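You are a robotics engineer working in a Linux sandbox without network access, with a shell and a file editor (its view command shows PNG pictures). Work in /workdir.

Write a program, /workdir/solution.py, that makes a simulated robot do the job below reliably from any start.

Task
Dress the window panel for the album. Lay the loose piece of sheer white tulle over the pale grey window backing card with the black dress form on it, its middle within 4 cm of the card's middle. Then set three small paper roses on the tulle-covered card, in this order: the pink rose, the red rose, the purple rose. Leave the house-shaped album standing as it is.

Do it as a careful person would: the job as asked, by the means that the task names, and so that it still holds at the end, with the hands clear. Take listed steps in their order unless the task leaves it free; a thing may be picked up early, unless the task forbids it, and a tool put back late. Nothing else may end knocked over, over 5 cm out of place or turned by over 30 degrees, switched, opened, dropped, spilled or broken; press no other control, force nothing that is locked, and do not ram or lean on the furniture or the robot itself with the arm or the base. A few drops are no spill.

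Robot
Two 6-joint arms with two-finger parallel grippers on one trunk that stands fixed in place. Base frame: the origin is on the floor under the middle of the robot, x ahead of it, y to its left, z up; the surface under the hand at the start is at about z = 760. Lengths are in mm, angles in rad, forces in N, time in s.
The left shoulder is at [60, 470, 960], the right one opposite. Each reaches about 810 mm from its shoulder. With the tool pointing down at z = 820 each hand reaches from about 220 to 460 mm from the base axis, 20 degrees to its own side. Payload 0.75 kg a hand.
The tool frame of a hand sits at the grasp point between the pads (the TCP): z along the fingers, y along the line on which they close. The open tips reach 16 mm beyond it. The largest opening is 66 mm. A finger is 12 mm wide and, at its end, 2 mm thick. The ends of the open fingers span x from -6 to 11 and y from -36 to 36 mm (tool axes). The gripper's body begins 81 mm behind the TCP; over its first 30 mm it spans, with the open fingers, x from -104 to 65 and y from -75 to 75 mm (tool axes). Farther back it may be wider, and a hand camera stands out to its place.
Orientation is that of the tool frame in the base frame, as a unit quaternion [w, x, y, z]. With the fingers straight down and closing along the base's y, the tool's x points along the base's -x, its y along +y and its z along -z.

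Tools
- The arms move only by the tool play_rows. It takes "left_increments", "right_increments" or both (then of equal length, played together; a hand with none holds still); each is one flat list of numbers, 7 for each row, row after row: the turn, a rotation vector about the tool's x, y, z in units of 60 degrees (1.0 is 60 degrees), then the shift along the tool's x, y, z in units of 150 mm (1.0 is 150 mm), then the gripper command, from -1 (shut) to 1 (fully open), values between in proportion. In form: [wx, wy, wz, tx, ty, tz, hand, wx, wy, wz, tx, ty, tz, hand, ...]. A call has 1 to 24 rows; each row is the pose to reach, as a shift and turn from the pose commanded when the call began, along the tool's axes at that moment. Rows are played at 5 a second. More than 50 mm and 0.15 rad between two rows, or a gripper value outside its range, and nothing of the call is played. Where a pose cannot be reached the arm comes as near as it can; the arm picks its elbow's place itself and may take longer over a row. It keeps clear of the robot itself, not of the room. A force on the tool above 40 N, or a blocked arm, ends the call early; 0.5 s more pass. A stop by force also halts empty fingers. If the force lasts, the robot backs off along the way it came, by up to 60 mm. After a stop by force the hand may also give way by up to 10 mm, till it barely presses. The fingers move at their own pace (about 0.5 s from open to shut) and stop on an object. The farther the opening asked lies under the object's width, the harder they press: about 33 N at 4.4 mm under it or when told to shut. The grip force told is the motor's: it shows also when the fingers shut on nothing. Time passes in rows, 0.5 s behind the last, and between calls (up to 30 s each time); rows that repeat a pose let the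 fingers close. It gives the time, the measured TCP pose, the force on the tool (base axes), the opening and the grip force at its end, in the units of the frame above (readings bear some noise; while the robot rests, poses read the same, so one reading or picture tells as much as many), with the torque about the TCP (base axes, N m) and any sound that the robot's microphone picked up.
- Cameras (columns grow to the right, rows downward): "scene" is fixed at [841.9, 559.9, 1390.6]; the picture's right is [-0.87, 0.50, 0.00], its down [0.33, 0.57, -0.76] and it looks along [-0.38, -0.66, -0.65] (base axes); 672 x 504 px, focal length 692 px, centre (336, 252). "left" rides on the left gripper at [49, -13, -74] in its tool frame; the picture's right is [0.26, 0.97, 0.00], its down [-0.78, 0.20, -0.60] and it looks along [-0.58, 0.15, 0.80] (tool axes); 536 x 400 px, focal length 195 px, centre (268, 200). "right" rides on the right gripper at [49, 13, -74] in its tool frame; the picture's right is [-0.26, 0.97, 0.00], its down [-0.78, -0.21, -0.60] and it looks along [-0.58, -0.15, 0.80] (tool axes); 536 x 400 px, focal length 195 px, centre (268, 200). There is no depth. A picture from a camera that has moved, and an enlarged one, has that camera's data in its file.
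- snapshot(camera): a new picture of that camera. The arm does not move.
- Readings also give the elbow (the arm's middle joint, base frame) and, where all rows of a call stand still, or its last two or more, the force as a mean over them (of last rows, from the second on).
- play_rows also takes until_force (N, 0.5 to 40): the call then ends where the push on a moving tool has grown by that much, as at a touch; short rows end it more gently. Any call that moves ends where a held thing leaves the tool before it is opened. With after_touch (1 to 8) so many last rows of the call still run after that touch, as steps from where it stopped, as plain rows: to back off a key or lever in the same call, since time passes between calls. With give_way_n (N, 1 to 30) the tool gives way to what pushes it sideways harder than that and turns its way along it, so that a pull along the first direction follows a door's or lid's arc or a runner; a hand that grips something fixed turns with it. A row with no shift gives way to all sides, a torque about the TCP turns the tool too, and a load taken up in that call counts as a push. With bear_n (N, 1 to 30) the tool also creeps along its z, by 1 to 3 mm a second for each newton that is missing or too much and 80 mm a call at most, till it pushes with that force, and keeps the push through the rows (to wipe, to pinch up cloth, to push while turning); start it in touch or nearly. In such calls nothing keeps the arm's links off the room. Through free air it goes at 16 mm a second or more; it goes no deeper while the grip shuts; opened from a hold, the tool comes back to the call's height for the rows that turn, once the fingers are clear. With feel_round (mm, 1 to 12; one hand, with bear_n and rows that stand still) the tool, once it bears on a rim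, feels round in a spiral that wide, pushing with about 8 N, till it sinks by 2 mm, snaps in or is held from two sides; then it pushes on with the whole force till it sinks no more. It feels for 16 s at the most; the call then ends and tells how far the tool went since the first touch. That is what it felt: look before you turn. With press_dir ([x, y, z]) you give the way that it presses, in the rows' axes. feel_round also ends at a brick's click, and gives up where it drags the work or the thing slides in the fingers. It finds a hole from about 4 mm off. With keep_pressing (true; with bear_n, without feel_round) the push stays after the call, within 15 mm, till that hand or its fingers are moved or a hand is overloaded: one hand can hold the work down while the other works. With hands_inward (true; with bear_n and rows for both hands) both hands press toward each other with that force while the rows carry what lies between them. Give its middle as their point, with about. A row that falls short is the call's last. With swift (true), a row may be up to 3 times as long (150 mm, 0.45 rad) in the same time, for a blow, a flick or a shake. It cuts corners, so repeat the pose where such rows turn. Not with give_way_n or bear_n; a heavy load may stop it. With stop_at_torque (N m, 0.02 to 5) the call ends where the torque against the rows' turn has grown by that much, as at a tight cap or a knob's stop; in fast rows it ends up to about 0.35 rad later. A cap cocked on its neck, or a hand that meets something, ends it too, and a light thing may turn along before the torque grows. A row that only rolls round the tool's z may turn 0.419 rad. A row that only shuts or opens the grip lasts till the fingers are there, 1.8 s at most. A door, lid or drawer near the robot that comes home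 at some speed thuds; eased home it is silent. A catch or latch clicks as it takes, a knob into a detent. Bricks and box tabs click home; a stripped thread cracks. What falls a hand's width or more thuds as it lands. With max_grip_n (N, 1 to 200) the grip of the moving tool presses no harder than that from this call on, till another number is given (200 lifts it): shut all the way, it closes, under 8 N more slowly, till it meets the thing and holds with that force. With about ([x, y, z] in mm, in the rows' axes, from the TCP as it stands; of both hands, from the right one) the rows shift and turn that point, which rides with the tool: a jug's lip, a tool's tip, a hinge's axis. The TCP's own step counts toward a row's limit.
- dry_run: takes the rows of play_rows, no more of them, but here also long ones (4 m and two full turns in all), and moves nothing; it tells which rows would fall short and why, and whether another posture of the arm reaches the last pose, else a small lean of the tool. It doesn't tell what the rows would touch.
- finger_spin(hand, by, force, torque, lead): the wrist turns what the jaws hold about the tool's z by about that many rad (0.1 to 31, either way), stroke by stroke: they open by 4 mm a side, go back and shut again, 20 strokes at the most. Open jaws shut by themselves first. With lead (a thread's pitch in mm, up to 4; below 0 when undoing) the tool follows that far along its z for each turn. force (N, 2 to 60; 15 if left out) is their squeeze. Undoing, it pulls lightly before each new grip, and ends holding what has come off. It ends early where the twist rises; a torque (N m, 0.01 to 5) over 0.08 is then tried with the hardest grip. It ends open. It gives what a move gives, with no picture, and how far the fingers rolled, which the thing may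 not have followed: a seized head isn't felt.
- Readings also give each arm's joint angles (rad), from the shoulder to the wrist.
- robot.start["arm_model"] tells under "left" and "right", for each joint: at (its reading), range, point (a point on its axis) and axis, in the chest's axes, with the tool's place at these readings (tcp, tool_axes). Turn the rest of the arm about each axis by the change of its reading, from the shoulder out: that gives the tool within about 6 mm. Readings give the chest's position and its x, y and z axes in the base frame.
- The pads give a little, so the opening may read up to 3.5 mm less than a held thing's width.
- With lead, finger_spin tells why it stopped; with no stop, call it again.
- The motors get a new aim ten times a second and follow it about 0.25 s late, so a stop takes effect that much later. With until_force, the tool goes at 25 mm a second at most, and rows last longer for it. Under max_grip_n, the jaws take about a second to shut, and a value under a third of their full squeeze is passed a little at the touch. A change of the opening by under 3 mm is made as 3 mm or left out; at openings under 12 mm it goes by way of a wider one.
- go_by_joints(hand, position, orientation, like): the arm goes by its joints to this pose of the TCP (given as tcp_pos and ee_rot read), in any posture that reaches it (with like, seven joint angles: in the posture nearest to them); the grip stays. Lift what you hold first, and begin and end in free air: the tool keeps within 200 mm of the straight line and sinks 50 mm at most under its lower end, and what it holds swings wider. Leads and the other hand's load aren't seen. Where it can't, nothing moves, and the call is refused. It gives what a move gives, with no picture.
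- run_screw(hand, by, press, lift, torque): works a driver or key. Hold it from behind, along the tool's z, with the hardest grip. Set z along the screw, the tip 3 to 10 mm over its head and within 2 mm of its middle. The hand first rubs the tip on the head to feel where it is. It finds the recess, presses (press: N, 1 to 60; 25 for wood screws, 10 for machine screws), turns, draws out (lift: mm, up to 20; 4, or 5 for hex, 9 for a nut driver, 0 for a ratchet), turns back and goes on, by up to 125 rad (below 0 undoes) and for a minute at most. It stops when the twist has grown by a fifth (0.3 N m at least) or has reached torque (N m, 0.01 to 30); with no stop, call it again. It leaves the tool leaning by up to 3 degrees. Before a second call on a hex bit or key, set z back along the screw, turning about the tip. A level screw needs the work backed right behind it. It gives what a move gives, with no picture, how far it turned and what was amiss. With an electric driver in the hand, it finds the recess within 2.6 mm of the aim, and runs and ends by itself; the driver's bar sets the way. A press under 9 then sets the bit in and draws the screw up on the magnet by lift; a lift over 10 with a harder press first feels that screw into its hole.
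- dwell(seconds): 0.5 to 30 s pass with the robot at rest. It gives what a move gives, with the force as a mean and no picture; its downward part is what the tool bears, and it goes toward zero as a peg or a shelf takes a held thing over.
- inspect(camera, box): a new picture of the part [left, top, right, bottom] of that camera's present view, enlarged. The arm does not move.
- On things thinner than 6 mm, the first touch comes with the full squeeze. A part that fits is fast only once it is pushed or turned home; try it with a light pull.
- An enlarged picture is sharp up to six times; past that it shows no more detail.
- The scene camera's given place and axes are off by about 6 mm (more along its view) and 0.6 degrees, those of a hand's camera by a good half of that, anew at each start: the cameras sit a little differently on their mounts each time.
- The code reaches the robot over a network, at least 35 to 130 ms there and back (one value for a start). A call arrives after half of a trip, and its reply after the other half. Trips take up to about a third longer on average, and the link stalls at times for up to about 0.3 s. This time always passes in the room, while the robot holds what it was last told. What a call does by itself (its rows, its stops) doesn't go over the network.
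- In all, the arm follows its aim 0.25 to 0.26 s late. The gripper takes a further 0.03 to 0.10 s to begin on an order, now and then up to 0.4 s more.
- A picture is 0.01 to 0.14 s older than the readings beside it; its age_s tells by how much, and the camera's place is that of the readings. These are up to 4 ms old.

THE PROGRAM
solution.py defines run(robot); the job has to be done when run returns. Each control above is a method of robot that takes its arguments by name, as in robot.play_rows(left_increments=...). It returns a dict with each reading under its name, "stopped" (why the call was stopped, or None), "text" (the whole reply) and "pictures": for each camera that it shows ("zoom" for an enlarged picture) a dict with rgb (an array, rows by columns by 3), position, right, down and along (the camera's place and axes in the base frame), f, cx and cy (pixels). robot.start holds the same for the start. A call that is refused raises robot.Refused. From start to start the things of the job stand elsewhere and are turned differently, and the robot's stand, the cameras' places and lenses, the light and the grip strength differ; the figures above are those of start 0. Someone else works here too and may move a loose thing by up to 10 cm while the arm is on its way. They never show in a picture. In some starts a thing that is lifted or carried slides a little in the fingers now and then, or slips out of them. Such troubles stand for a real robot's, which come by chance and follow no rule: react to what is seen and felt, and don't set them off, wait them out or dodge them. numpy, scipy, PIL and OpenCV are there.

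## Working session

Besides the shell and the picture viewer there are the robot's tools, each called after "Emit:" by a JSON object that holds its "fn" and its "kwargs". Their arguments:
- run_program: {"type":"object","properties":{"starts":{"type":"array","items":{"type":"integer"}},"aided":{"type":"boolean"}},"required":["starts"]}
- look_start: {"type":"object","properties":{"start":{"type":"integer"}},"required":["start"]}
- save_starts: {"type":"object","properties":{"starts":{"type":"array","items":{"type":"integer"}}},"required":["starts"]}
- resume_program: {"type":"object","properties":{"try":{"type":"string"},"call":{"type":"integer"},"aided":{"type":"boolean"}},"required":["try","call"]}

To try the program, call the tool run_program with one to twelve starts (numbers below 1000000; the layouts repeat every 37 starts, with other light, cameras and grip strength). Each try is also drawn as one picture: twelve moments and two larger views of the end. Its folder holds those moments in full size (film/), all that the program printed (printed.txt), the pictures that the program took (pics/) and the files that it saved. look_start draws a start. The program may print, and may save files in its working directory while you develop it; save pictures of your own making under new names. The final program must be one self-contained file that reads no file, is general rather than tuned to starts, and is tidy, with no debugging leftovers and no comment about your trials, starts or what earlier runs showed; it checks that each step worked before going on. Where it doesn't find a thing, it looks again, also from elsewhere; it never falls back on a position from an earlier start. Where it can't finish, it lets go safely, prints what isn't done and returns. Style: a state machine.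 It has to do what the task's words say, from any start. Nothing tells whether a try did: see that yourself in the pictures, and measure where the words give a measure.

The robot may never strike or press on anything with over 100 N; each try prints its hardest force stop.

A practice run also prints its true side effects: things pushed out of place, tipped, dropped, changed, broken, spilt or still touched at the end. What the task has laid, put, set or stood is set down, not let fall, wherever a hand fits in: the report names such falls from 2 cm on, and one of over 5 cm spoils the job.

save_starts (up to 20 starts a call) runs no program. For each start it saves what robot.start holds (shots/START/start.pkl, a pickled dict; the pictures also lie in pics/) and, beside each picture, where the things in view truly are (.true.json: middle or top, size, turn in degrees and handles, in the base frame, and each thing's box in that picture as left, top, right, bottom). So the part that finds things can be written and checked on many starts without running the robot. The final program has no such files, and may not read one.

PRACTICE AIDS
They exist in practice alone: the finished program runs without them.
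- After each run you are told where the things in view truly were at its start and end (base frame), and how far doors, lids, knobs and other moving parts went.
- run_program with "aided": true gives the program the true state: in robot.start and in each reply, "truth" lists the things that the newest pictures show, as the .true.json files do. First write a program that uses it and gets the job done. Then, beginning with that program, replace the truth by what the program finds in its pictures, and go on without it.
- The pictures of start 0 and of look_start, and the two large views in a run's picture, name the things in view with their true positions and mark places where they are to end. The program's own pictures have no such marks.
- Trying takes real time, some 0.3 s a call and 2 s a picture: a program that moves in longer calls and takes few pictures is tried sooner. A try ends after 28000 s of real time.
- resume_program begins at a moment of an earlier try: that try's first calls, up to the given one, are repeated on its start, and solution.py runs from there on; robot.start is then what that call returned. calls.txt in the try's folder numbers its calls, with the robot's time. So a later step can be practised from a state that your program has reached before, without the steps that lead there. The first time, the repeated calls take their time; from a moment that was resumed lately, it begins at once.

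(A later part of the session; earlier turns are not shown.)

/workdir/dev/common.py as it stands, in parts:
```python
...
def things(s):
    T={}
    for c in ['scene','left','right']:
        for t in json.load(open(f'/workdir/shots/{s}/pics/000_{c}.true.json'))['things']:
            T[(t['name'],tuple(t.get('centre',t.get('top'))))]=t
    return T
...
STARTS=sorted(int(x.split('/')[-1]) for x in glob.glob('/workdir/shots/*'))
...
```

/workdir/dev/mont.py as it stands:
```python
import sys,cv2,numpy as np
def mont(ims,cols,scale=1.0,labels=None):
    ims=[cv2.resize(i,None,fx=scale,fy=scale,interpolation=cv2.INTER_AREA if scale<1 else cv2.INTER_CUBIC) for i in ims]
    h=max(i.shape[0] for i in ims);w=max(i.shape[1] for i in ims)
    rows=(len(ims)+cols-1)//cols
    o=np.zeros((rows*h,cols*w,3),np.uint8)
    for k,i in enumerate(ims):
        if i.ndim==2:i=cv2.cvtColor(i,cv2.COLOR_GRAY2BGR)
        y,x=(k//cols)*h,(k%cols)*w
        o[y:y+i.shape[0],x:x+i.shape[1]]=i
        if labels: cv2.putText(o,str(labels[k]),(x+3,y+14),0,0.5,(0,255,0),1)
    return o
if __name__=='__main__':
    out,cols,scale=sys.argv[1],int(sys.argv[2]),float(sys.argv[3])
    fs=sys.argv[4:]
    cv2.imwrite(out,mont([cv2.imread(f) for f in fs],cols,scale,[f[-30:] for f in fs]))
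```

```bash
cd /workdir; cat src/c_match.py src/d_rose.py src/e_tulle.py src/f_kin.py
```

```text
# ---------------------------------------------------------------- matching two views of the table

def table_texture(view, grid, sigma):
    colours, valid, coarseness = view.from_above(grid, TABLE_Z + 1)
    valid &= coarseness < 2.5 * sigma
    shade = np.log(colours.mean(axis=2) + 25)
    cells = sigma / grid.step
    return masked_blur(shade, valid, cells) - masked_blur(shade, valid, 4 * cells), valid


def common_spots(first, second, grid, reach):
    """Where two textures show the same spots of the table, searched within the reach (mm)."""
    (texture_a, valid_a), (texture_b, valid_b) = first, second
    texture_b = np.float32(texture_b * valid_b)
    half, span = int(15 / grid.step), int(np.ceil(reach / grid.step))
    usable = cv2.erode(np.uint8(valid_a & valid_b), np.ones((2 * half + 1,) * 2, np.uint8)) > 0
    edge = half + span
    cells_a, cells_b = [], []
    for row in range(edge, grid.size - edge, half):
        for col in range(edge, grid.size - edge, half):
            patch = texture_a[row - half:row + half + 1, col - half:col + half + 1]
            if not usable[row, col] or patch.std() < 0.003:
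                continue
            area = texture_b[row - edge:row + edge + 1, col - edge:col + edge + 1]
            score = cv2.matchTemplate(area, patch, cv2.TM_CCOEFF_NORMED)
            i, j = np.unravel_index(score.argmax(), score.shape)
            if score[i, j] < 0.7 or not (0 < i < 2 * span and 0 < j < 2 * span):
                continue
            peak = score[i - 1:i + 2, j - 1:j + 2]
            slope = np.array([peak[2, 1] - peak[0, 1], peak[1, 2] - peak[1, 0]]) / 2
            skew = (peak[0, 2] + peak[2, 0] - peak[0, 0] - peak[2, 2]) / 4
            bend = np.array([[2 * peak[1, 1] - peak[0, 1] - peak[2, 1], skew],
                             [skew, 2 * peak[1, 1] - peak[1, 0] - peak[1, 2]]])
            weak, strong = np.linalg.eigvalsh(bend)
            if weak > 0.15 * strong:
                cells_a.append((row, col))
                cells_b.append((row + i - span, col + j - span) + np.linalg.solve(bend, slope))
    return [at_height(grid.place(np.reshape(cells, (-1, 2))), TABLE_Z + 1) for cells in (cells_a, cells_b)]


def robust_fit(misfit, guess, spread):
    """Parameters with a zero-mean prior that make the misfit small, where outliers count little."""
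    scaled = guess / spread
    for _ in range(6):
        error = misfit(scaled * spread)
        slopes = np.array([misfit((scaled + 1e-3 * unit) * spread) - error for unit in np.eye(len(spread))]) / 1e-3
        weighted = slopes / (1 + (error / 2) ** 2)
        scaled = scaled - np.linalg.solve(weighted @ slopes.T + np.eye(len(spread)), weighted @ error + scaled)
    return scaled * spread


def likeness(first, second):
    """The local correlation of two pictures, at the best of some small shifts."""
    first, second = (np.float32(grey) - blur(grey, 4) for grey in (first, second))
    shifted = (np.roll(second, (rows, cols), (0, 1)) for rows in range(-2, 3) for cols in range(-2, 3))
    return np.max([blur(first * other, 4) / np.sqrt(blur(first ** 2, 4) * blur(other ** 2, 4) + 1e-3) for other in shifted], axis=0)


def raised_points(first, second):
    """Points that stand well above the table, triangulated from two nearby views."""
    pixels = np.moveaxis(np.indices(first.hidden.shape)[::-1], 0, -1)
    same_on_table = np.float32(second.project(first.ground(pixels, TABLE_Z)))
    greys = [np.uint8(16 * np.sqrt(blur(view.rgb.mean(axis=2), 0.7))) for view in (first, second)]
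    greys[1] = cv2.remap(greys[1], same_on_table, None, cv2.INTER_LINEAR, borderMode=cv2.BORDER_REPLICATE)
    blocked = grow(first.hidden | (cv2.remap(np.uint8(~second.hidden), same_on_table, None, cv2.INTER_NEAREST) == 0), 6)
    corners = cv2.goodFeaturesToTrack(greys[0], 900, 0.003, 3, mask=np.uint8(~blocked & (likeness(*greys) < 0.8)))
    if corners is None:
        return np.zeros((0, 3))
    moved = cv2.calcOpticalFlowPyrLK(greys[0], greys[1], corners, None, winSize=(13, 13), maxLevel=2)[0]
    back = cv2.calcOpticalFlowPyrLK(greys[1], greys[0], moved, None, winSize=(13, 13), maxLevel=2)[0]
    rays_a = first.rays(corners[:, 0])
    rays_b = first.ground(moved[:, 0], TABLE_Z) - second.position
    across, baseline = np.cross(rays_a, rays_b), second.position - first.position
    depth = (np.cross(baseline, rays_b) * across).sum(axis=1) / np.maximum(norm(across) ** 2, 1e-9)
    gap = np.abs(across @ baseline) / np.maximum(norm(across), 1e-9)
    points = first.position + depth[:, None] * rays_a
    sound = (norm(back - corners)[:, 0] < 0.5) & (gap * first.focal < 0.8 * depth) & (depth < 550)
    return points[sound & (points[:, 2] > TABLE_Z + 45) & (points[:, 2] < first.position[2] - 90)]


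def without_strays(points):
    if len(points) == 0:
        return points
    return points[cKDTree(points).query_ball_point(points, 25, return_length=True) >= 5]


# ---------------------------------------------------------------- finding the roses

Blossom = namedtuple("Blossom", "place strength warmth ground_warmth seen_from")


def tints(colours):
    """How magenta and how warm colours are, whatever their brightness."""
    red, green, blue = np.moveaxis(np.log(colours + 10.0), -1, 0)
    return (red + blue) / 2 - green, red - blue


def find_blossoms(view, near, reach, surface=TABLE_Z):
    """Rose-sized spots that are more magenta than the table round them, the strongest first."""
    grid = Grid(near, reach + 25, 2.0)
    colours, valid, _ = view.from_above(grid, surface + ROSE_Z)
    magenta = tints(masked_blur(colours, valid, 1.0))[0]
    middle = masked_blur(magenta, valid, 2.0)
    contrast = np.float32((middle - masked_blur(magenta, valid, 7.0)) * valid)
    peaks = (contrast > 0.04) & (contrast == cv2.dilate(contrast, disc(6))) & (norm(grid.xy - near[:2]) < reach)
    found = (measure_blossom(view, place, surface) for place in grid.xy[peaks])
    blossoms = []
    for blossom in sorted(filter(None, found), key=lambda blossom: -blossom.strength):
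        if all(norm(blossom.place - other.place) > 14 for other in blossoms):
            blossoms.append(blossom)
    return blossoms


def measure_blossom(view, place, surface):
    grid = Grid(place, 34, 0.8)
    colours, valid, coarseness = view.from_above(grid, surface + ROSE_Z)
    magenta, warmth = tints(masked_blur(colours, valid, 1.5))
    sight = at_height(place, surface) - view.position
    along = sight[:2] / max(norm(sight[:2]), 1e-6)
    smear = min(2.5 * norm(sight[:2]) / abs(sight[2]), 8.0)
    for _ in range(5):
        offset = grid.xy - place
        radius = norm(offset - np.clip(offset @ along, -smear, smear)[..., None] * along)
        heart, rim = (radius < 6) & valid, (radius > 15) & (radius < 21) & valid
        if heart.sum() < 0.6 * (radius < 6).sum() or rim.sum() < 200:
            return None
        ground, busy_ground = np.percentile(magenta[rim], [40, 72])
        body = np.clip((magenta - ground) / max(magenta[heart].mean() - ground, 1e-3) * 4 - 1, 0, 1)
        body *= valid & (radius < 13)
        place = place + (offset * body[..., None]).sum(axis=(0, 1)) / max(body.sum(), 1.0)
    strength = magenta[heart].mean() - busy_ground
    if strength < 0.1 or body.sum() * grid.step ** 2 < 150:
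        return None
    return Blossom(place, strength, tints(colours[heart].mean(axis=0))[1], np.median(warmth[rim]), view.position)


def confirms(blossom, other):
    """Only what lies on the table shows on the same spot of it when seen from two different places."""
    baseline = norm(blossom.seen_from - other.seen_from)
    return baseline > 50 and norm(blossom.place - other.place) < 6 + 0.03 * baseline


def colours_by_rank(blossoms):
    """Of the three roses the purple one looks coolest and the red one warmest. Empty unless three clearly differ."""
    trio = sorted(sorted(blossoms, key=lambda blossom: -blossom.strength)[:3], key=lambda blossom: blossom.warmth)
    if len(trio) < 3 or (np.diff([blossom.warmth for blossom in trio]) < [0.18, 0.3]).any():
        return {}
    return dict(zip(("purple", "pink", "red"), trio))


def colours_by_table(blossoms):
    """Less sure: beside the wood the red rose looks warmer, the purple one cooler and the pink one alike."""
    def colour(blossom):
        difference = blossom.warmth - blossom.ground_warmth
        return "red" if difference > 0.33 else "pink" if difference > -0.65 * blossom.strength else "purple"

    return {colour(blossom): blossom for blossom in sorted(blossoms, key=lambda blossom: blossom.strength)}


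# ---------------------------------------------------------------- finding the tulle

WHITE_OUT = 238.0

Glance = namedtuple("Glance", "views card")


def outline_evidence(views, grid, card):
    """On the bare table the tulle shows as a cooler patch. Summed over a patch, this gives how well its edge shows."""
    slopes, count = np.zeros(grid.xy.shape), np.zeros(grid.xy.shape[:2])
    for view in views:
        colours, valid, coarseness = view.from_above(grid, TABLE_Z + 2)
        valid &= blur(colours.max(axis=2), 1.0) > 30
        usable = ~grow(~valid, 4 / grid.step) & (coarseness < 6) & (depth_inside(grid.xy, card, CARD_SIZE) < -12)
        slope = np.dstack(np.gradient(masked_blur(tints(colours)[1], valid, 2.5 / grid.step), grid.step))
        slopes = slopes + slope * (usable * norm(slope) / (norm(slope) ** 2 + 0.008 ** 2))[..., None]
        count = count + usable
    slopes = slopes / np.maximum(count, 1)[..., None]
    spread = np.gradient(slopes[..., 0], axis=0) + np.gradient(slopes[..., 1], axis=1)
    return spread * grid.step / (2 * TULLE_SIZE.sum())


def change_evidence(before, after, grid):
    """On the mat and the card the tulle shows only as a slight change from when they were bare. Above zero where it does."""
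    on_card = depth_inside(grid.xy, after.card, CARD_SIZE) > -3
    comparable = on_card | (depth_inside(grid.xy, before.card, CARD_SIZE) < -3)
    source = copy(grid)
    carried = before.card.middle + (grid.xy - after.card.middle) @ plane_turn(after.card.angle - before.card.angle)
    source.xy = np.where(on_card[..., None], carried, grid.xy)
    votes, count = 0.0, 0.0
    for bare_view, view in zip(before.views, after.views):
        bare, bare_valid, _ = bare_view.from_above(source, CARD_Z)
        now, valid, _ = view.from_above(grid, CARD_Z)
        bare, now = cv2.medianBlur(bare, 5), cv2.medianBlur(now, 5)
        valid = ~grow(~(valid & bare_valid), 2) & comparable
        plain = valid[..., None] & (np.minimum(bare, now) > 60) & (np.maximum(bare, now) < WHITE_OUT)
        gain = np.median(now[plain] / bare[plain]) if plain.any() else 1.0
        top = WHITE_OUT * min(gain, 1.0)
        change = np.abs(cv2.medianBlur(np.float32(np.minimum(now, top) - np.minimum(gain * bare, top)), 5)).max(axis=2)
        form = on_card & (ink_on(bare, grid.step) > 0.4)
        telling = valid & (gain * bare[..., 2] < top - 6)
        votes = votes + telling * np.where(form, 4 * np.clip(change / 4 - 3, -1, 1), np.clip(change / 1.5 - 2.5, -1, 1))
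        count = count + telling
    return votes / np.maximum(count, 1) * grid.step ** 2 / (0.5 * TULLE_SIZE.prod())


def fit_tulle(evidence, grid, bias=0.0):
    """The tulle-sized rectangle that takes in the most evidence."""
    best = Sheet(grid.xy[0, 0], 0.0, -np.inf)
    for angle in np.radians(np.arange(-90, 90, 5)):
        score = correlate(evidence, blur(drawn(rectangle(TULLE_SIZE), angle, 80, grid.step), 2.0 / grid.step)) + bias
        cell = np.unravel_index(score.argmax(), score.shape)
        if score[cell] > best.score:
            best = Sheet(grid.place(cell), angle, float(score[cell]))
    return best


# ---------------------------------------------------------------- the arm

TOOL_IN_WRIST = np.array([[0.0, 0.0, 1.0], [0.0, 1.0, 0.0], [-1.0, 0.0, 0.0]])


def about(axis, angle):
    i, j = (axis + 1) % 3, (axis + 2) % 3
    matrix = np.eye(3)
    matrix[i, i] = matrix[j, j] = np.cos(angle)
    matrix[j, i] = np.sin(angle)
    matrix[i, j] = -matrix[j, i]
    return matrix


class Linkage:
    """Joints: waist, upper arm's dip, elbow's bend, forearm's roll, wrist's bend, tool's roll."""

    def __init__(self, start, side):
        model = start["arm_model"][side]
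        points = np.array(model["point"], float)
        self.shoulder = points[1] + start["chest position"]
        self.upper = norm(points[3] - points[1])
        self.fore = norm(points[5] - points[3])
        self.hand = norm(model["tcp"] - points[5])

    def elbow(self, joints):
        return self.shoulder + self.upper * (about(2, joints[0]) @ about(1, joints[1]))[:, 0]

    def pose(self, joints):
        fore = about(2, joints[0]) @ about(1, joints[1] + joints[2])
        axes = fore @ about(0, joints[3]) @ about(1, joints[4]) @ about(0, joints[5]) @ TOOL_IN_WRIST
        return self.elbow(joints) + self.fore * fore[:, 0] + self.hand * axes[:, 2], axes

    def joints(self, position, axes):
        wrist = position - self.hand * axes[:, 2] - self.shoulder
        waist = np.arctan2(wrist[1], wrist[0])
        cosine = (wrist @ wrist - self.upper ** 2 - self.fore ** 2) / (2 * self.upper * self.fore)
        elbow = np.arccos(np.clip(cosine, -1, 1))
        dip = -np.arctan2(wrist[2], norm(wrist[:2]))
        dip -= np.arctan2(self.fore * np.sin(elbow), self.upper + self.fore * np.cos(elbow))
        rest = (about(2, waist) @ about(1, dip + elbow)).T @ axes @ TOOL_IN_WRIST.T
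        return np.array([waist, dip, elbow, np.arctan2(rest[1, 0], -rest[2, 0]),
                         np.arccos(np.clip(rest[0, 0], -1, 1)), np.arctan2(rest[0, 1], rest[0, 2])])
```

```bash
cd /workdir; cat src/g_arm.py src/h_eyes.py src/i_plan.py; cat dev/devlog.py dev/build.sh dev/brief.py dev/ed.py
```

```text
TIP = np.array([2.5, 0.0, 16.0])
TIP_HALF_WIDTH = 6.0
ROWS_PER_CALL = 24


class Stance(namedtuple("Stance", "place height heading lean")):
    """The fingertips' middle over the table, the z of their lowest edge, and how the fingers lean."""

    def pose(self):
        axes = tool_axes(self.heading, self.lean)
        return at_height(self.place, self.height + TIP_HALF_WIDTH * abs(np.sin(self.lean))) - axes @ TIP, axes

    def at(self, height):
        return self._replace(height=height)


def between(begin, end, shift, angle):
    """Poses after the first up to the second, no farther apart than the shift and the angle."""
    swing = turn_vector(begin[1].T @ end[1])
    count = int(max(1, np.ceil(norm(end[0] - begin[0]) / shift), np.ceil(norm(swing) / angle)))
    return [(begin[0] + part * (end[0] - begin[0]), begin[1] @ turn(part * swing))
            for part in np.arange(1, count + 1) / count]


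class Arm:
    """One arm, moved by the true place of its fingertips, with the joints' errors and friction made up for."""

    def __init__(self, robot, side):
        self.robot, self.side = robot, side
        self.linkage = Linkage(robot.start, side)
        self.joint_error = np.zeros(6)
        self.lead_trim = np.zeros((2, 6))
        self.asked_opening = FULL_OPENING
        self.take_in(robot.start)
        self.begin_afresh()
        camera = View(robot.start["pictures"][side])
        position, axes = self.reading
        self.mount = (camera.position - position) @ axes, axes.T @ camera.axes

    def take_in(self, reply):
        w, x, y, z = reply[self.side + "_ee_rot"]
        self.reading = np.array(reply[self.side + "_tcp_pos"], float), Rotation.from_quat([x, y, z, w]).as_matrix()
        self.joints = self.linkage.joints(*self.reading)
        self.opening = reply[self.side + "_gripper_width"]

    def begin_afresh(self):
        self.aim, self.planned, self.share = self.reading, self.joints, np.full(6, 0.5)

    @property
    def stance(self):
        return self.stance_of(self.joints)

    def stance_of(self, joints):
        position, axes = self.linkage.pose(joints + self.joint_error)
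        tip = position + axes @ TIP
        lean = np.arctan2(-axes[2, 0], -axes[2, 2])
        return Stance(tip[:2], tip[2] - TIP_HALF_WIDTH * abs(np.sin(lean)), np.arctan2(-axes[0, 1], axes[1, 1]), lean)

    def outward(self, place):
        return bearing(self.linkage.shoulder, place)

    def distance(self, places):
        return norm(places - self.linkage.shoulder[:2])

    def line(self, begin, end, pace):
        """Stances along a straight line, with the hand turning the way that its wrist allows."""
        ends = np.array([[*place, height, self.outward(place) + wrap(heading - self.outward(place)), lean]
                         for place, height, heading, lean in (begin, end)])
        change = ends[1] - ends[0]
        count = int(np.ceil(max(norm(change[:3]) / pace, norm(change[3:]) / 0.11, 1)))
        return [Stance(row[:2], *row[2:]) for row in np.linspace(*ends, count + 1)[1:]]

    def leads(self, joints):
        """How far each joint's aim has to lie ahead for the joint to turn backward, or forward."""
        lever = (self.linkage.upper * np.cos(joints[1]) + self.linkage.fore * np.cos(joints[1] + joints[2])) / 450
        backward = [-0.0025, 0.005 - 0.033 * lever, -0.011, -0.003, -0.006, -0.002]
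        forward = [0.0025, 0.023 - 0.010 * lever, 0.007, 0.003, 0.003, 0.002]
        return np.array([backward, forward]) + self.lead_trim

    def learn_leads(self, before):
        lead = self.linkage.joints(*self.aim) - self.joints
        for way, sign in enumerate((-1, 1)):
            slid = (self.share == way) & (sign * (self.joints - before) > 0.006)
            self.lead_trim[way] += 0.7 * slid * np.clip(lead - self.leads(self.joints)[way], -0.006, 0.006)
        self.lead_trim = np.clip(self.lead_trim, -0.012, 0.012)

    def play(self, aims, **options):
        """Play the aims (poses as the motors read them). False if the arm was stopped or fell short."""
        for first in range(0, len(aims), ROWS_PER_CALL):
            chunk = aims[first:first + ROWS_PER_CALL]
            origin, frame = self.aim
            rows = [np.r_[turn_vector(frame.T @ axes) / (np.pi / 3), (position - origin) @ frame / 150,
                          2 * self.asked_opening / FULL_OPENING - 1] for position, axes in chunk]
            reply = self.robot.play_rows(**{self.side + "_increments": np.ravel(rows).tolist()}, **options)
            self.take_in(reply)
            if reply["stopped"] or "out of reach" in reply["text"]:
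                note("halted", reply["text"].split("\n")[-2:])
                self.begin_afresh()
                return False
            self.aim = chunk[-1]
        return True

    def move(self, *stances, pace=30.0, in_free_air=True):
        """Go through the stances in straight lines at this pace (mm a row)."""
        before, aims = self.joints, [self.aim]
        for begin, end in zip((self.stance_of(self.planned),) + stances, stances):
            for stance in self.line(begin, end, pace):
                joints = self.linkage.joints(*stance.pose()) - self.joint_error
                backward, forward = self.leads(joints)
                self.share, self.planned = np.clip(self.share + (joints - self.planned) / 0.002, 0, 1), joints
                aims += between(aims[-1], self.linkage.pose(joints + backward + self.share * (forward - backward)), 48, 0.14)
        arrived = self.play(aims[1:] + aims[-1:])
        if arrived and in_free_air:
            self.learn_leads(before)
        note("   mv", np.r_[stance.place, stance.height], np.degrees(stance[2:]), "err", np.r_[self.stance.place - stance.place, self.stance.height - stance.height], self.opening)
        return arrived

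    def grip(self, opening, force=200.0):
        """Move the fingers and wait till they are at rest."""
        self.asked_opening = opening
        for _ in range(5):
            before = self.opening
            self.play([self.aim] * 3, max_grip_n=force)
            if min(abs(self.opening - before), abs(self.opening - opening)) < 0.6:
                return

    def lower(self, stance, surface):
        """Creep down till the fingertips are at the stance's height, or press lightly on the surface."""
        goal = max(stance.height, surface) + 10
        if not self.move(stance.at(goal), pace=6):
            return False
        stance = stance._replace(place=2 * stance.place - self.stance.place)
        least_lag = self.stance.height - goal
        while self.stance.height > stance.height + 0.7:
            goal -= np.clip(self.stance.height - stance.height, 1.5, 2.5)
            if not self.move(stance.at(goal), in_free_air=False):
                return False
            lag = self.stance.height - goal
            least_lag = min(least_lag, lag)
            if lag - least_lag > (5 if self.stance.height < surface + 3 else 11):
                return self.stance.height < surface + 6
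        return True

    def ease(self, rise):
        planned = self.stance_of(self.planned)
        self.move(planned.at(planned.height + rise), in_free_air=False)


# ---------------------------------------------------------------- cameras and their calibration

def tip_corners(opening):
    """The fingertips' corners that stand out most in a hand picture, in the tool frame."""
    return np.array([TIP + [TIP_HALF_WIDTH, side * (opening / 2 + 1.2), 0] for side in (-1, 1)])


def find_tip_corners(view, expected):
    """Pixels of the two dark fingertips' corners, or None unless both stand against something bright."""
    grey = cv2.resize(blur(view.rgb.mean(axis=2), 0.5), None, fx=3, fy=3, interpolation=cv2.INTER_CUBIC)
    corners = []
    for side, pixel in zip((-1, 1), expected):
        left, top = np.int32(3 * (pixel - 18))
        crop = grey[top:top + 108, left:left + 108]
        dark, bright = np.percentile(crop, [1, 80])
        if bright < 110 or dark > 0.45 * bright:
            return None
        finger = cv2.morphologyEx(np.uint8(crop < (dark + bright) / 2), cv2.MORPH_OPEN, disc(2))
        count, labels, stats, _ = cv2.connectedComponentsWithStats(finger)
        if count < 2:
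            return None
        rows, cols = np.nonzero(labels == 1 + stats[1:, cv2.CC_STAT_AREA].argmax())
        apex = np.argmax(-rows - 0.6 * side * cols)
        if not (3 < rows[apex] < 104 and 3 < cols[apex] < 104):
            return None
        corners.append((np.array([left + cols[apex], top + rows[apex]]) - 1) / 3)
    return np.array(corners)


class Eyes:
    """Takes pictures, and fits the errors of joints and cameras so that all pictures agree on the table."""

    JOINTS, MOUNT_TURN, MOUNT_SHIFT = slice(0, 6), slice(6, 9), slice(9, 12)
    SCENE_TURN, SCENE_SHIFT = slice(12, 15), slice(15, 18)
    SPREAD = np.r_[np.radians([1.2, 1, 1, 4, 2.5, 4]), [0.006] * 3, [3.0] * 3, [0.01] * 3, [7.0] * 3]

    def __init__(self, robot, arm):
        self.robot, self.arm = robot, arm
        self.errors = np.zeros(len(self.SPREAD))
        self.card_sightings = []
        self.tip_sightings = []
        self.ties = []
        self.overview = self.adopt(robot.start["pictures"]["scene"])

    def mount(self, errors):
        position, axes = self.arm.mount
        return position + errors[self.MOUNT_SHIFT], turn(errors[self.MOUNT_TURN]) @ axes

    def camera_pose(self, view, errors):
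        if not view.on_hand:
            return view.stated[0] + errors[self.SCENE_SHIFT], turn(errors[self.SCENE_TURN]) @ view.stated[1]
        position, axes = self.arm.linkage.pose(view.joints + errors[self.JOINTS])
        offset, mount_axes = self.mount(errors)
        return position + axes @ offset, axes @ mount_axes

    def adopt(self, picture, on_hand=False):
        view = View(picture)
        view.stated, view.on_hand = (view.position, view.axes), on_hand
        view.joints, view.opening = self.arm.joints, self.arm.opening
        if on_hand:
            axes = view.axes @ self.arm.mount[1].T
            view.joints = self.arm.linkage.joints(view.position - axes @ self.arm.mount[0], axes)
        return self.correct(view)

    def correct(self, view):
        view.position, view.axes = self.camera_pose(view, self.errors)
        view.hidden = self.fingers_in(view) if view.on_hand else self.hand_in(view)
        return view

    def hand_in(self, view):
        position, axes = self.arm.linkage.pose(view.joints + self.errors[self.JOINTS])
        pixels = np.clip(view.project(position + hand_skin(view.opening + 10) @ axes.T), -1e4, 1e4)
        return grow(cv2.fillConvexPoly(np.zeros(view.rgb.shape[:2], np.uint8), cv2.convexHull(np.int32(pixels)), 1), 8)

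    def fingers_in(self, view):
        mask = np.zeros(view.rgb.shape[:2], np.uint8)
        for side in (-1, 1):
            edges = np.array([[8.5, 0, 16], [20, 36, -40], [-22, 0, -50], [-4, 0, 16]]) + [0, view.opening / 2, 0]
            apex, outer, inner, heel = view.project(edges * [1, side, 1], self.mount(self.errors))
            outer, inner = apex + 5 * (outer - apex), heel + 5 * (inner - heel)
            cv2.fillPoly(mask, [np.int32([apex, outer, outer + [0, 900], inner, heel])], 1)
        return grow(mask, 3 if self.tip_sightings else 10)

    def hand(self):
        return self.adopt(self.robot.snapshot(camera=self.arm.side)["pictures"][self.arm.side], on_hand=True)

    def scene(self):
        return self.adopt(self.robot.snapshot(camera="scene")["pictures"]["scene"])

    def zoom(self, xy, radius):
        """An enlarged scene picture that takes in this radius (mm) round a spot of the table."""
        overview, spot = self.correct(self.overview), at_height(xy, TABLE_Z)
        size = np.array(overview.rgb.shape[1::-1], float)
        half = size * np.clip(overview.focal * radius / norm(spot - overview.position) / size[1], 1 / 12, 0.49)
        middle = np.clip(overview.project(spot), half, size - half)
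        box = [int(edge) for edge in np.r_[middle - half, middle + half]]
        return self.adopt(self.robot.inspect(camera="scene", box=box)["pictures"]["zoom"])

    def misfit(self, errors):
        poses = {view: self.camera_pose(view, errors) for view in {view for tie in self.ties for view in tie[:2]}}
        read, corrected = (self.arm.linkage.pose(self.arm.joints + error)[0] for error in (0, errors[self.JOINTS]))
        parts = [np.tile(corrected - read, 4) / 10]
        for first, second, pixels_a, pixels_b, tolerance in self.ties:
            gap = first.ground(pixels_a, TABLE_Z + 1.3, poses[first]) - second.ground(pixels_b, TABLE_Z + 1.3, poses[second])
            parts.append(gap[:, :2].ravel() / tolerance)
        for view, pixels in self.tip_sightings:
            parts.append((view.project(tip_corners(view.opening), self.mount(errors)) - pixels).ravel() / 0.7)
        return np.concatenate(parts)

    def refit(self):
        self.errors = robust_fit(self.misfit, self.errors, self.SPREAD)
        self.arm.joint_error = self.errors[self.JOINTS]
        for view, _ in self.card_sightings:
            self.correct(view)

    @property
    def scene_is_tied(self):
        return not all(view.on_hand for view, _ in self.card_sightings)

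    def tie_by_fingertips(self, view):
        pixels = find_tip_corners(view, view.project(tip_corners(view.opening), self.mount(self.errors)))
        if pixels is not None:
            self.tip_sightings.append((view, pixels))

    def tie_by_card(self, view, card):
        """Refit roughly, so that this view shows the card where the first one does. Gives the card's place."""
        seen = find_card(self.correct(view), card.middle, 60, card.angle + np.radians([-10, 0, 10]))
        if seen.score < CARD_MATCH:
            return card
        marks = seen.middle + np.array([[35, FORM_OFFSET], [-25, FORM_OFFSET]]) @ plane_turn(seen.angle).T
        self.card_sightings.append((view, view.project(at_height(marks, CARD_Z))))
        first, first_pixels = self.card_sightings[0]
        self.ties = [(first, other, first_pixels, pixels, 3.0) for other, pixels in self.card_sightings[1:]]
        self.refit()
        return find_card(view, seen.middle, 60, seen.angle + np.radians([-5, 0, 5]))

    def tie_by_texture(self, centre):
        """Refit on ever more and finer matches between the views; gives the number of them that agree."""
        views = [view for view, _ in self.card_sightings]
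        for half, reach, sigma, tolerance in ((130, 11, 3.0, 3.0), (200, 7, 2.0, 1.5), (200, 4, 1.5, 1.0)):
            grid = Grid(centre, half, 1.25)
            textures = [table_texture(view, grid, sigma) for view in views]
            ties = []
            for a in range(len(views)):
                for b in range(a):
                    spots_a, spots_b = common_spots(textures[a], textures[b], grid, reach)
                    if len(spots_a) >= 6:
                        keep = np.unique(np.linspace(0, len(spots_a) - 1, 16).astype(int))
                        ties.append((views[a], views[b], views[a].project(spots_a[keep]), views[b].project(spots_b[keep]), tolerance))
            if not ties:
                return 0
            self.ties = ties
            self.refit()
        return int((np.abs(self.misfit(self.errors)) < 1.5).sum()) // 2


# ---------------------------------------------------------------- keeping clear

STAND_CORNER = np.array([180.0, 600.0, 833.0])
ARM_FOOT = np.array([85.0, 980.0])
CLEAR_Z = 1030.0
CARRY_Z = TABLE_Z + 31
FREE_VIEW = np.radians(9)
UNSAFE = 25.0


def hand_skin(opening):
    """Points on the fingers, the gripper's body and its camera, in the tool frame."""
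    depths = np.linspace(-16, 200, 19)
    thickness = np.interp(depths, [-16, 55, 111], [7, 20, 35])
    width = np.interp(depths, [-16, 55, 111, 200], [opening / 2 + 3, opening / 2 + 40, opening / 2 + 42, 35])
    points = [np.c_[2 + a * thickness, b * width, -depths] for a in (-1, 1) for b in (-1, 1)]
    bulges = ((-104, -95), (-104, -125), (-70, -85), (42, -66), (62, -70), (68, -88))
    return np.vstack(points + [[(x, y, z) for y in (-28, 28) for x, z in bulges]])


def outside(excess):
    """Signed distance from a box, given by how much points exceed each of its bounds."""
    return norm(np.maximum(excess, 0)) + np.minimum(excess.max(axis=-1), 0)


def rest(arm):
    """Straight up, over everything on the table, and aside."""
    arm.move(arm.stance.at(max(CLEAR_Z, arm.stance.height)), Stance(arm.linkage.shoulder[:2] + [270, 0], CLEAR_Z, 0.0, 0.0))


class Planner:
    """Rates stances and ways by the joints' ranges and by the room left to the robot's stand and to tall things."""

    def __init__(self, arm):
        self.arm = arm
        self.skin = hand_skin(44)
        self.tall_things = cKDTree(np.zeros((1, 3)))

    def avoid(self, clouds):
        points = without_strays(np.vstack([np.zeros((0, 3)), *clouds]))
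        self.tall_things = cKDTree(np.vstack([np.zeros((1, 3)), points[points[:, 0] > STAND_CORNER[0] + 30]]))

    def cost(self, stance):
        linkage = self.arm.linkage
        position, axes = stance.pose()
        joints = linkage.joints(position, axes)
        _, dip, elbow, fore_roll, bend, roll = joints - self.arm.joint_error
        if not (-1.8 < dip < -0.19 and 0.35 < elbow < 2.8 and abs(fore_roll) < 1.9 and 0.25 < bend < 2.1 and abs(roll) < 2.95):
            return np.inf
        hand = position + self.skin @ axes.T
        to_stand = outside(np.c_[hand[:, 0], np.abs(hand[:, 1]), hand[:, 2]] - STAND_CORNER)
        to_foot = outside(np.c_[norm(hand[:, :2] - linkage.shoulder[:2]), hand[:, 2]] - ARM_FOOT)
        own_room = min(to_stand.min(), to_foot.min())
        if own_room < 10:
            return np.inf
        forearm = np.linspace(linkage.elbow(joints), position - linkage.hand * axes[:, 2], 6)
        room = min(self.tall_things.query(hand)[0].min(), self.tall_things.query(forearm)[0].min() - 35)
        crowding = (max(0, 30 - own_room) / 10) ** 2 + (max(0, 70 - room) / 20) ** 2
        return crowding + (max(0, 0.75 - elbow) / 0.3) ** 2 + (max(0, 0.5 - bend) / 0.2) ** 2 + (fore_roll / 1.2) ** 2

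    def way_cost(self, *stances):
        steps = [step for begin, end in zip(stances, stances[1:]) for step in self.arm.line(begin, end, 35)]
        return max(self.cost(step) for step in steps)

    def best_pair(self, takes, puts, mismatch):
        """Of (dislike, stance) options to take a thing and to put it down, the best two with a safe way between."""
        takes, puts = ([(cost, stance) for dislike, stance in options if np.isfinite(cost := dislike + self.cost(stance))]
                       for options in (takes, puts))
        pairs = sorted(((a + b + mismatch(take, put), take, put) for a, take in takes for b, put in puts), key=lambda pair: pair[0])
        best, least = None, UNSAFE
        for cost, take, put in pairs[:60]:
            if cost < least and (total := cost + 0.5 * self.way_cost(take.at(CARRY_Z), put.at(CARRY_Z))) < least:
                best, least = (take, put), total
        note("  pair", least, best and np.degrees([best[0][2:], best[1][2:]]).ravel())
        return best

    def viewpoint(self, spot, height, heading, lean):
        """A stance, like the one asked for, from which the fingers leave the hand camera a free view of the spot."""
        options = []
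        for tilt in np.radians(np.arange(0, 41, 5)):
            ahead, _, above = tool_axes(0, tilt) @ (self.arm.mount[0] - TIP)
            for off_middle in np.radians([0, 12, 24]):
                setback = ahead + (above + height - TABLE_Z) * np.tan(tilt + FREE_VIEW + off_middle)
                for swing in np.radians(np.arange(-180, 180, 20)):
                    dislike = 2 * swing ** 2 + 6 * (tilt - lean) ** 2 + 30 * off_middle ** 2
                    options.append((dislike, Stance(spot - setback * toward(heading + swing), height, heading + swing, tilt)))
        best, least = None, UNSAFE
        for dislike, stance in sorted(options, key=lambda option: option[0]):
            if dislike < least and (cost := dislike + self.cost(stance)) < least:
                best, least = stance, cost
        return best

    def travel(self, goal):
        """Rise, cross over as low as is safe, and come down to the goal."""
        here = self.arm.stance
        lowest = max(min(here.height, goal.height), TABLE_Z + (50 if norm(goal.place - here.place) > 15 else 0))
        ways = [(here.at(max(level, here.height)), goal.at(max(level, goal.height)), goal)
                for level in (lowest, max(here.height, goal.height, TABLE_Z + 120), CLEAR_Z)]
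        costs = [self.way_cost(*way) + 0.3 * rank for rank, way in enumerate(ways)]
        return min(costs) < UNSAFE and self.arm.move(*ways[int(np.argmin(costs))])


import pickle
np.set_printoptions(precision=1,suppress=True,linewidth=200)
_LOG=open('log.txt','w');_KEEP=[];_LEADS=[];_ST=[''];_TR=[None];_JOB=[]
def _f(x):
    if isinstance(x,(float,np.floating)):return round(float(x),2)
    if isinstance(x,np.ndarray):return np.round(x.astype(float),1).tolist()
    if isinstance(x,(list,tuple)):return [_f(y) for y in x]
    if isinstance(x,dict):return {k:_f(v) for k,v in x.items()}
    return x
def note(*a):
    if a[0]=='STATE':_ST[0]=a[1]
    print(*[_f(x) for x in a],file=_LOG,flush=True)
def _truth(tr):
    o=[]
    for t in tr or []:
        if t['name']=='tulle piece':
            C=np.array(t['own_corners']);d=C[0]+C[3]-C[1]-C[2];o.insert(0,'tulle %s top %.0f open %.2f rot %.0f'%(t['centre'],t['top_z'],t['lies_open'],np.degrees(np.arctan2(-d[0],d[1]))))
        if t['name']=='paper rose':o.append('rose %s/%s'%(t['centre'],t['tilt']))
        if t['name']=='window backing' and 'centre' in t:o.append('card %s'%t['centre'][:2])
    return '; '.join(o).replace('.0','')
def peek():
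    if _TR[0] is not None:_JOB[0].eyes.hand()
    return ''
class _Spy:
    def __init__(s,r): s.r=r;s.start=r.start;s.Refused=r.Refused;s.said=''
    def __getattr__(s,n):
        def f(**k):
            r=getattr(s.r,n)(**k)
            if n in('snapshot','inspect') and 'truth' in r:
                _TR[0]=r['truth'];t=_truth(r['truth'])
                if t!=s.said:s.said=t;note('    TRUE',t)
            return r
        return f
_adopt=Eyes.adopt
def _adopt2(s,p,on_hand=False):
    v=_adopt(s,p,on_hand);_KEEP.append((_ST[0]+('' if on_hand else '_z'),s,v,_TR[0]));return v
Eyes.adopt=_adopt2
_ll=Arm.learn_leads
def _ll2(s,before):
    _LEADS.append((s.side,before,s.joints,s.linkage.joints(*s.aim),s.share,s.planned));_ll(s,before)
Arm.learn_leads=_ll2
def run(robot):
    _JOB.append(Job(_Spy(robot)))
    try:_JOB[0].run()
    finally:
        pickle.dump([(tag,E.correct(v).__dict__,tr) for tag,E,v,tr in _KEEP],open('views.pkl','wb'));pickle.dump(_LEADS,open('leads.pkl','wb'))
cd /workdir; cat src/*.py dev/devlog.py "$@" > solution.py; python -m py_compile solution.py
import sys,glob,re
for f in sorted(glob.glob(f'/workdir/runs/{sys.argv[1]}/log.txt')):
    out=[];errs=[]
    for l in open(f):
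        w=l.split();l=l.strip()
        if w[0]=='STATE':out.append({'clear_the_view':'','look_around':'LA','calibrate':'CAL','search_tulle':'ST','locate_tulle':'LT','pinch_tulle':'PT','lay_tulle':'LAY','sort_roses':'SORT','find_rose':'FIND','pick_rose':'PICK','set_rose':'SET','check_roses':'CHK','check_tulle':'CT'}.get(w[1],w[1]))
        elif w[0]=='cal':out.append('(%s %s)'%(w[1],w[4][0]))
        elif w[0]=='tall':out.append('t%s/%s'%(w[1],w[3].split('.')[0]))
        elif w[0]=='pinch':out.append('(%s z%s)'%(w[1],w[2]))
        elif w[0]=='tulle':out.append('(s%s d%s)'%(w[4][:-1],w[-1].split('.')[0]))
        elif w[0]=='grip':out.append('g%s'%w[1])
        elif w[0]=='release':out.append('r%s'%w[2])
        elif w[0]=='rose?':out.append('?')
        elif w[0]=='halted':out.append('HALT[%s]'%l.split("', '")[-1][:90])
        elif w[0]=='mv':errs.append(eval(re.search(r'err (\[.*?\])',l).group(1)))
        elif w[0]=='NB':out.append(l)
    pr=open(f.replace('log.txt','printed.txt')).read().strip()
    print(f.split('/')[-2],' '.join(out),'| maxerr',[round(max(abs(e[i]) for e in errs)) for i in range(3)],pr[-400:],'\n')
import re
def sub(f,a,b,n=1):
    f='/workdir/'+(f if '/' in f else 'src/'+f);s=open(f).read();assert a in s,(f,a);assert n==0 or s.count(a)==n,(f,a,s.count(a));open(f,'w').write(s.replace(a,b))
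def cut(f,a,b,new):
    f='/workdir/'+(f if '/' in f else 'src/'+f);s=open(f).read();i=s.index(a);j=s.index(b,i+1);open(f,'w').write(s[:i]+new+s[j:])
```

```bash
cd /workdir; ls runs | tail -30; grep -h "rose?" runs/017*13*/log.txt | cut -c1-330; cat dev/t_rs.py; cat dev/common.py; python dev/t_rs.py '017*' | cut -c1-260 | head -60
```

```text
003_start2
004_start0
005_start0
005_start37
006_start11
006_start15
006_start21
007_start21
008_start11
008_start15
008_start21
009_start2
010_start12
010_start3
011_start1
011_start4
011_start6
011_start7
011_start9
012_start6
013_start14
013_start18
013_start5
014_start5
015_start5
016_start5
017_start13
017_start5
017_start6
017_start7
  rose? [636.1, 220.8] [[[635.2, 217.7], 0.45, 0.87, 0.13]] [True]
  rose? [691.0, 224.0] [[[635.5, 217.1], 0.42, 0.85, 0.2]] [True]
  rose? [491.0, 224.0] [[[636.8, 218.2], 0.31, 0.85, 0.21]] [True]
  rose? [691.0, 424.0] [[[637.5, 213.9], 0.38, 0.86, 0.25], [[778.1, 531.4], 0.16, 0.24, 0.48], [[773.7, 598.1], 0.15, 0.32, 0.36], [[773.9, 558.0], 0.13, 0.31, 0.34]] [True, False, False, False, False, False]
  rose? [778.1, 531.4] [[[806.2, 525.2], 0.17, 0.34, 0.45], [[777.6, 530.6], 0.16, 0.24, 0.48], [[773.6, 595.2], 0.15, 0.33, 0.34], [[804.0, 654.0], 0.14, 0.4, 0.36]] [False, False, False, False, False, False]
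  rose? [491.0, 24.0] [[[635.9, 220.6], 0.29, 0.82, 0.16]] [True]
  rose? [491.0, 424.0] [] []
  rose? [291.0, 224.0] [[[329.3, 229.9], 0.33, 0.48, 0.48], [[342.9, 112.4], 0.33, 0.04, 0.49], [[191.4, 112.3], 0.16, 0.28, 0.84]] [False, False, False]
  rose? [329.3, 229.9] [[[342.6, 112.9], 0.4, 0.03, 0.49], [[329.8, 229.7], 0.33, 0.49, 0.49]] [True, True]
from common import *
for r in runs(sys.argv[1]):
    L=load(r);V=[(t,v) for t,v,_ in L if t in('look_around','pan','cal','calibrate','search_tulle_z','scene')]
    tr0=[tr for _,_,tr in L if tr and sum(t['name']=='paper rose' for t in tr)==3][0]
    tc=[t for _,_,tr in L for t in tr or [] if t['name']=='window backing' and 'centre' in t][0]['centre'][:2]
    card=find_card([v for t,v in V if t[:3]=='cal'][1],np.array(tc),60);off=card.middle-tc
    R=np.array([t['centre'][:2] for t in tr0 if t['name']=='paper rose'])+off
    t0=time.time();B=[(i,b) for i,(t,v) in enumerate(V) for b in find_blossoms(v,card.middle,520)]
    print(r,'%.1fs'%(time.time()-t0))
    for p in R:print('   ',p.round(),' '.join('%s:%.2f/%.2f/%.0f'%(i if V[i][1].on_hand else 'S',b.strength,b.warmth,norm(b.place-p)) for i,b in B if norm(b.place-p)<25).replace('0.','.'))
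    F=[b for i,b in B if norm(R-b.place).min()>=25]
    print('    false',len(F),'confirmed',[(b.place.round().tolist(),round(float(b.strength),2)) for b in F if any(confirms(b,o) for o in F)][:6])
import sys,glob,pickle,json,time
sys.path.insert(0,'/workdir/dev')
exec(compile(''.join(open(f).read() for f in sorted(glob.glob('/workdir/src/*.py'))),'sol','exec'))
from mont import mont
np.set_printoptions(precision=2,suppress=True,linewidth=170)
def things(s):
    T={}
    for c in ['scene','left','right']:
        for t in json.load(open(f'/workdir/shots/{s}/pics/000_{c}.true.json'))['things']:
            T[(t['name'],tuple(t.get('centre',t.get('top'))))]=t
    return T
def start(s): return pickle.load(open(f'/workdir/shots/{s}/start.pkl','rb'))
STARTS=sorted(int(x.split('/')[-1]) for x in glob.glob('/workdir/shots/*'))
def show(im):
    im=np.uint8(np.clip(im,0,255));im=im[::-1,::-1]
    return (im[...,::-1] if im.ndim==3 else cv2.cvtColor(im.copy(),cv2.COLOR_GRAY2BGR)).copy()
def load(run):
    out=[]
    for tag,d,tr in pickle.load(open(f'/workdir/runs/{run}/views.pkl','rb')):
        v=View.__new__(View);v.__dict__=d;d.setdefault("on_hand",d["joints"] is not None);out.append((tag,v,tr))
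    return out
def runs(pat): return [x.split('/')[-2] for x in sorted(glob.glob(f'/workdir/runs/{pat}/views.pkl'))]
017_start13 1.6s
    [330. 229.] 0:.30/.43/1
    [637. 220.] 0:.23/.69/2 1:.24/.68/1 2:.25/.77/1 3:.35/.83/1 6:.31/.83/2 7:.34/.81/1 8:.28/.88/2 12:.31/.85/2 S:.42/.92/1
    [343. 112.] 3:.43/-.04/1 4:.45/.03/1 5:.39/-.01/1
    false 15 confirmed [([903.0, -183.0], 0.13), ([916.0, -42.0], 0.18), ([917.0, -38.0], 0.16), ([905.0, -195.0], 0.11), ([914.0, -33.0], 0.2), ([899.0, -191.0], 0.14)]
017_start5 2.3s
    [435. 254.] 0:.30/.54/1 1:.30/.53/0 2:.32/.54/0 S:.35/.51/1
    [510. 133.] 0:.58/1.37/1 1:.55/1.37/1 2:.57/1.42/0 3:.61/1.47/0 4:.63/1.37/1 6:.70/1.39/0 7:.70/1.44/0 8:.73/1.37/1 9:.57/1.29/1 12:.73/1.35/0 S:.80/1.41/0
    [251. 209.] S:.54/.01/1
    false 36 confirmed [([896.0, -251.0], 0.11), ([540.0, -255.0], 0.17), ([534.0, -238.0], 0.14), ([893.0, -249.0], 0.1), ([893.0, -248.0], 0.14), ([526.0, -229.0], 0.21)]
017_start6 2.6s
    [409. 132.] 0:.33/.31/1 1:.34/.32/1 2:.33/.28/1 3:.34/.31/1 S:.41/.32/1
    [627.  90.] 1:.21/.76/1 2:.22/.73/0 3:.31/.83/1 4:.41/.96/1 6:.41/.92/1 7:.43/.85/2 8:.38/.95/1 9:.28/.91/1 12:.37/.97/1 S:.49/.96/1
    [411. 279.] 0:.45/-.06/1 1:.38/-.08/1 2:.44/-.11/1 S:.53/-.19/1
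    false 84 confirmed [([909.0, -267.0], 0.21), ([897.0, -253.0], 0.13), ([931.0, -287.0], 0.1), ([535.0, -218.0], 0.14), ([906.0, -208.0], 0.14), ([905.0, -258.0], 0.14)]
017_start7 1.4s
    [ 409. -125.] 0:.28/.45/3 1:.27/.40/2 2:.33/.40/2 6:.32/.38/2 7:.34/.39/2 8:.33/.48/3 9:.20/.51/3 10:.32/.50/6 S:.25/.60/1
    [ 741. -211.] 0:.32/.94/4 2:.13/.69/1 4:.30/.91/3 5:.54/1.12/3 6:.24/.86/2 7:.21/.81/3 9:.29/.92/4 10:.10/.63/4 12:.11/.68/2 S:.45/1.27/2
    [585. -73.] 0:.15/.14/5 1:.20/.17/2 3:.37/.12/2 8:.23/.15/4 11:.14/.22/6 12:.23/.20/3 S:.32/.23/2
    false 23 confirmed [([691.0, -662.0], 0.17), ([650.0, -684.0], 0.15), ([597.0, -739.0], 0.28), ([688.0, -665.0], 0.25), ([690.0, -665.0], 0.2), ([689.0, -666.0], 0.17)]
```

```bash
cd /workdir/dev; cat > t_lamp.py <<'E'
from common import *
for s in STARTS:
    T=things(s)
    L=[t for (n,_),t in T.items() if 'lamp' in n]
    R=[t['centre'][:2] for (n,_),t in T.items() if n=='paper rose' and 'centre' in t]
    C=[t['centre'][:2] for (n,_),t in T.items() if n=='window backing' and 'centre' in t]
    U=[t['centre'][:2] for (n,_),t in T.items() if n=='tulle piece' and 'centre' in t]
    print(s,'card',np.int32(C[:1]).tolist(),'tulle',np.int32(U[:1]).tolist(),'roses',np.int32(R).tolist(),'lamp',[(t.get('centre',t.get('top')),t.get('size')) for t in L][:1])
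E
python t_lamp.py | sed 's/\.0//g; s/, /,/g'
```

```text
0 card [[467,22]] tulle [[304,17]] roses [[415,207],[546,249],[457,311]] lamp []
1 card [[467,-28]] tulle [[304,-33]] roses [[395,247],[576,232],[411,131]] lamp []
2 card [[315,416]] tulle [[203,298]] roses [[81,730]] lamp []
3 card [[467,22]] tulle [[304,17]] roses [[472,304],[607,309],[406,295]] lamp []
4 card [[467,22]] tulle [[304,17]] roses [[388,286],[573,373],[296,250]] lamp []
5 card [[467,-28]] tulle [[304,-33]] roses [[438,252],[513,131],[254,207]] lamp []
6 card [[467,-78]] tulle [[304,-83]] roses [[407,132],[625,90],[409,279]] lamp []
7 card [[416,-315]] tulle [[298,-203]] roses [[404,-127],[736,-213],[580,-75]] lamp []
8 card [] tulle [[304,17]] roses [[383,349],[635,291],[311,179]] lamp []
9 card [[467,22]] tulle [[304,17]] roses [[387,241],[568,312],[287,333]] lamp []
10 card [[467,-28]] tulle [[304,-33]] roses [[466,258],[660,227],[411,258]] lamp []
11 card [] tulle [[304,17]] roses [[408,325],[650,285],[322,127]] lamp []
12 card [[467,72]] tulle [[304,67]] roses [[357,374],[523,289],[405,282]] lamp []
13 card [[467,22]] tulle [[304,17]] roses [[326,228],[633,219],[339,111]] lamp []
14 card [[416,-315]] tulle [[298,-203]] roses [[552,-78],[740,-252],[600,-120]] lamp []
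15 card [[467,22]] tulle [[304,17]] roses [[343,167],[514,346],[388,292]] lamp []
16 card [[467,-28]] tulle [[304,-33]] roses [[363,275],[589,214],[478,306]] lamp []
17 card [[467,-28]] tulle [[304,-33]] roses [[443,296],[643,186],[381,166]] lamp []
18 card [[467,22]] tulle [[304,17]] roses [[472,281],[548,220],[475,362]] lamp []
19 card [[467,22]] tulle [[304,17]] roses [[342,284],[594,240],[356,199]] lamp []
20 card [[467,72]] tulle [[304,67]] roses [[416,406],[587,381],[255,252]] lamp []
21 card [[467,22]] tulle [[304,17]] roses [[340,215],[568,324],[397,228]] lamp []
22 card [] tulle [[304,17]] roses [[445,264],[611,216],[272,211]] lamp []
23 card [[467,22]] tulle [[304,17]] roses [[310,268],[540,374],[395,334]] lamp []
24 card [[467,22]] tulle [[304,17]] roses [[480,340],[611,241],[254,206]] lamp []
25 card [[467,22]] tulle [[304,17]] roses [[377,290],[612,216],[382,200]] lamp []
26 card [[467,72]] tulle [[304,67]] roses [[387,299],[633,340],[460,407]] lamp []
27 card [[467,22]] tulle [[304,17]] roses [[417,217],[611,319],[439,274]] lamp []
28 card [[467,22]] tulle [[304,17]] roses [[360,183],[522,205],[376,327]] lamp []
29 card [[467,22]] tulle [[304,17]] roses [[445,265],[641,332],[404,221]] lamp []
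30 card [] tulle [[304,17]] roses [[455,282],[643,268],[348,326]] lamp []
31 card [[467,72]] tulle [[304,67]] roses [[389,254],[536,266],[412,385]] lamp []
32 card [[315,416]] tulle [[203,298]] roses [[210,540],[203,698]] lamp []
33 card [[467,72]] tulle [[304,67]] roses [[329,296],[515,338],[287,324]] lamp []
34 card [[467,22]] tulle [[304,17]] roses [[395,291],[541,187],[328,372]] lamp []
35 card [[467,-28]] tulle [[304,-33]] roses [[339,159],[550,343],[279,270]] lamp []
36 card [[467,-28]] tulle [[304,-33]] roses [[450,201],[517,300],[451,323]] lamp []
37 card [[467,22]] tulle [[304,17]] roses [[415,207],[546,249],[457,311]] lamp []
39 card [[315,416]] tulle [[203,298]] roses [[81,730]] lamp []
76 card [[315,416]] tulle [[203,298]] roses [[81,730]] lamp []
```

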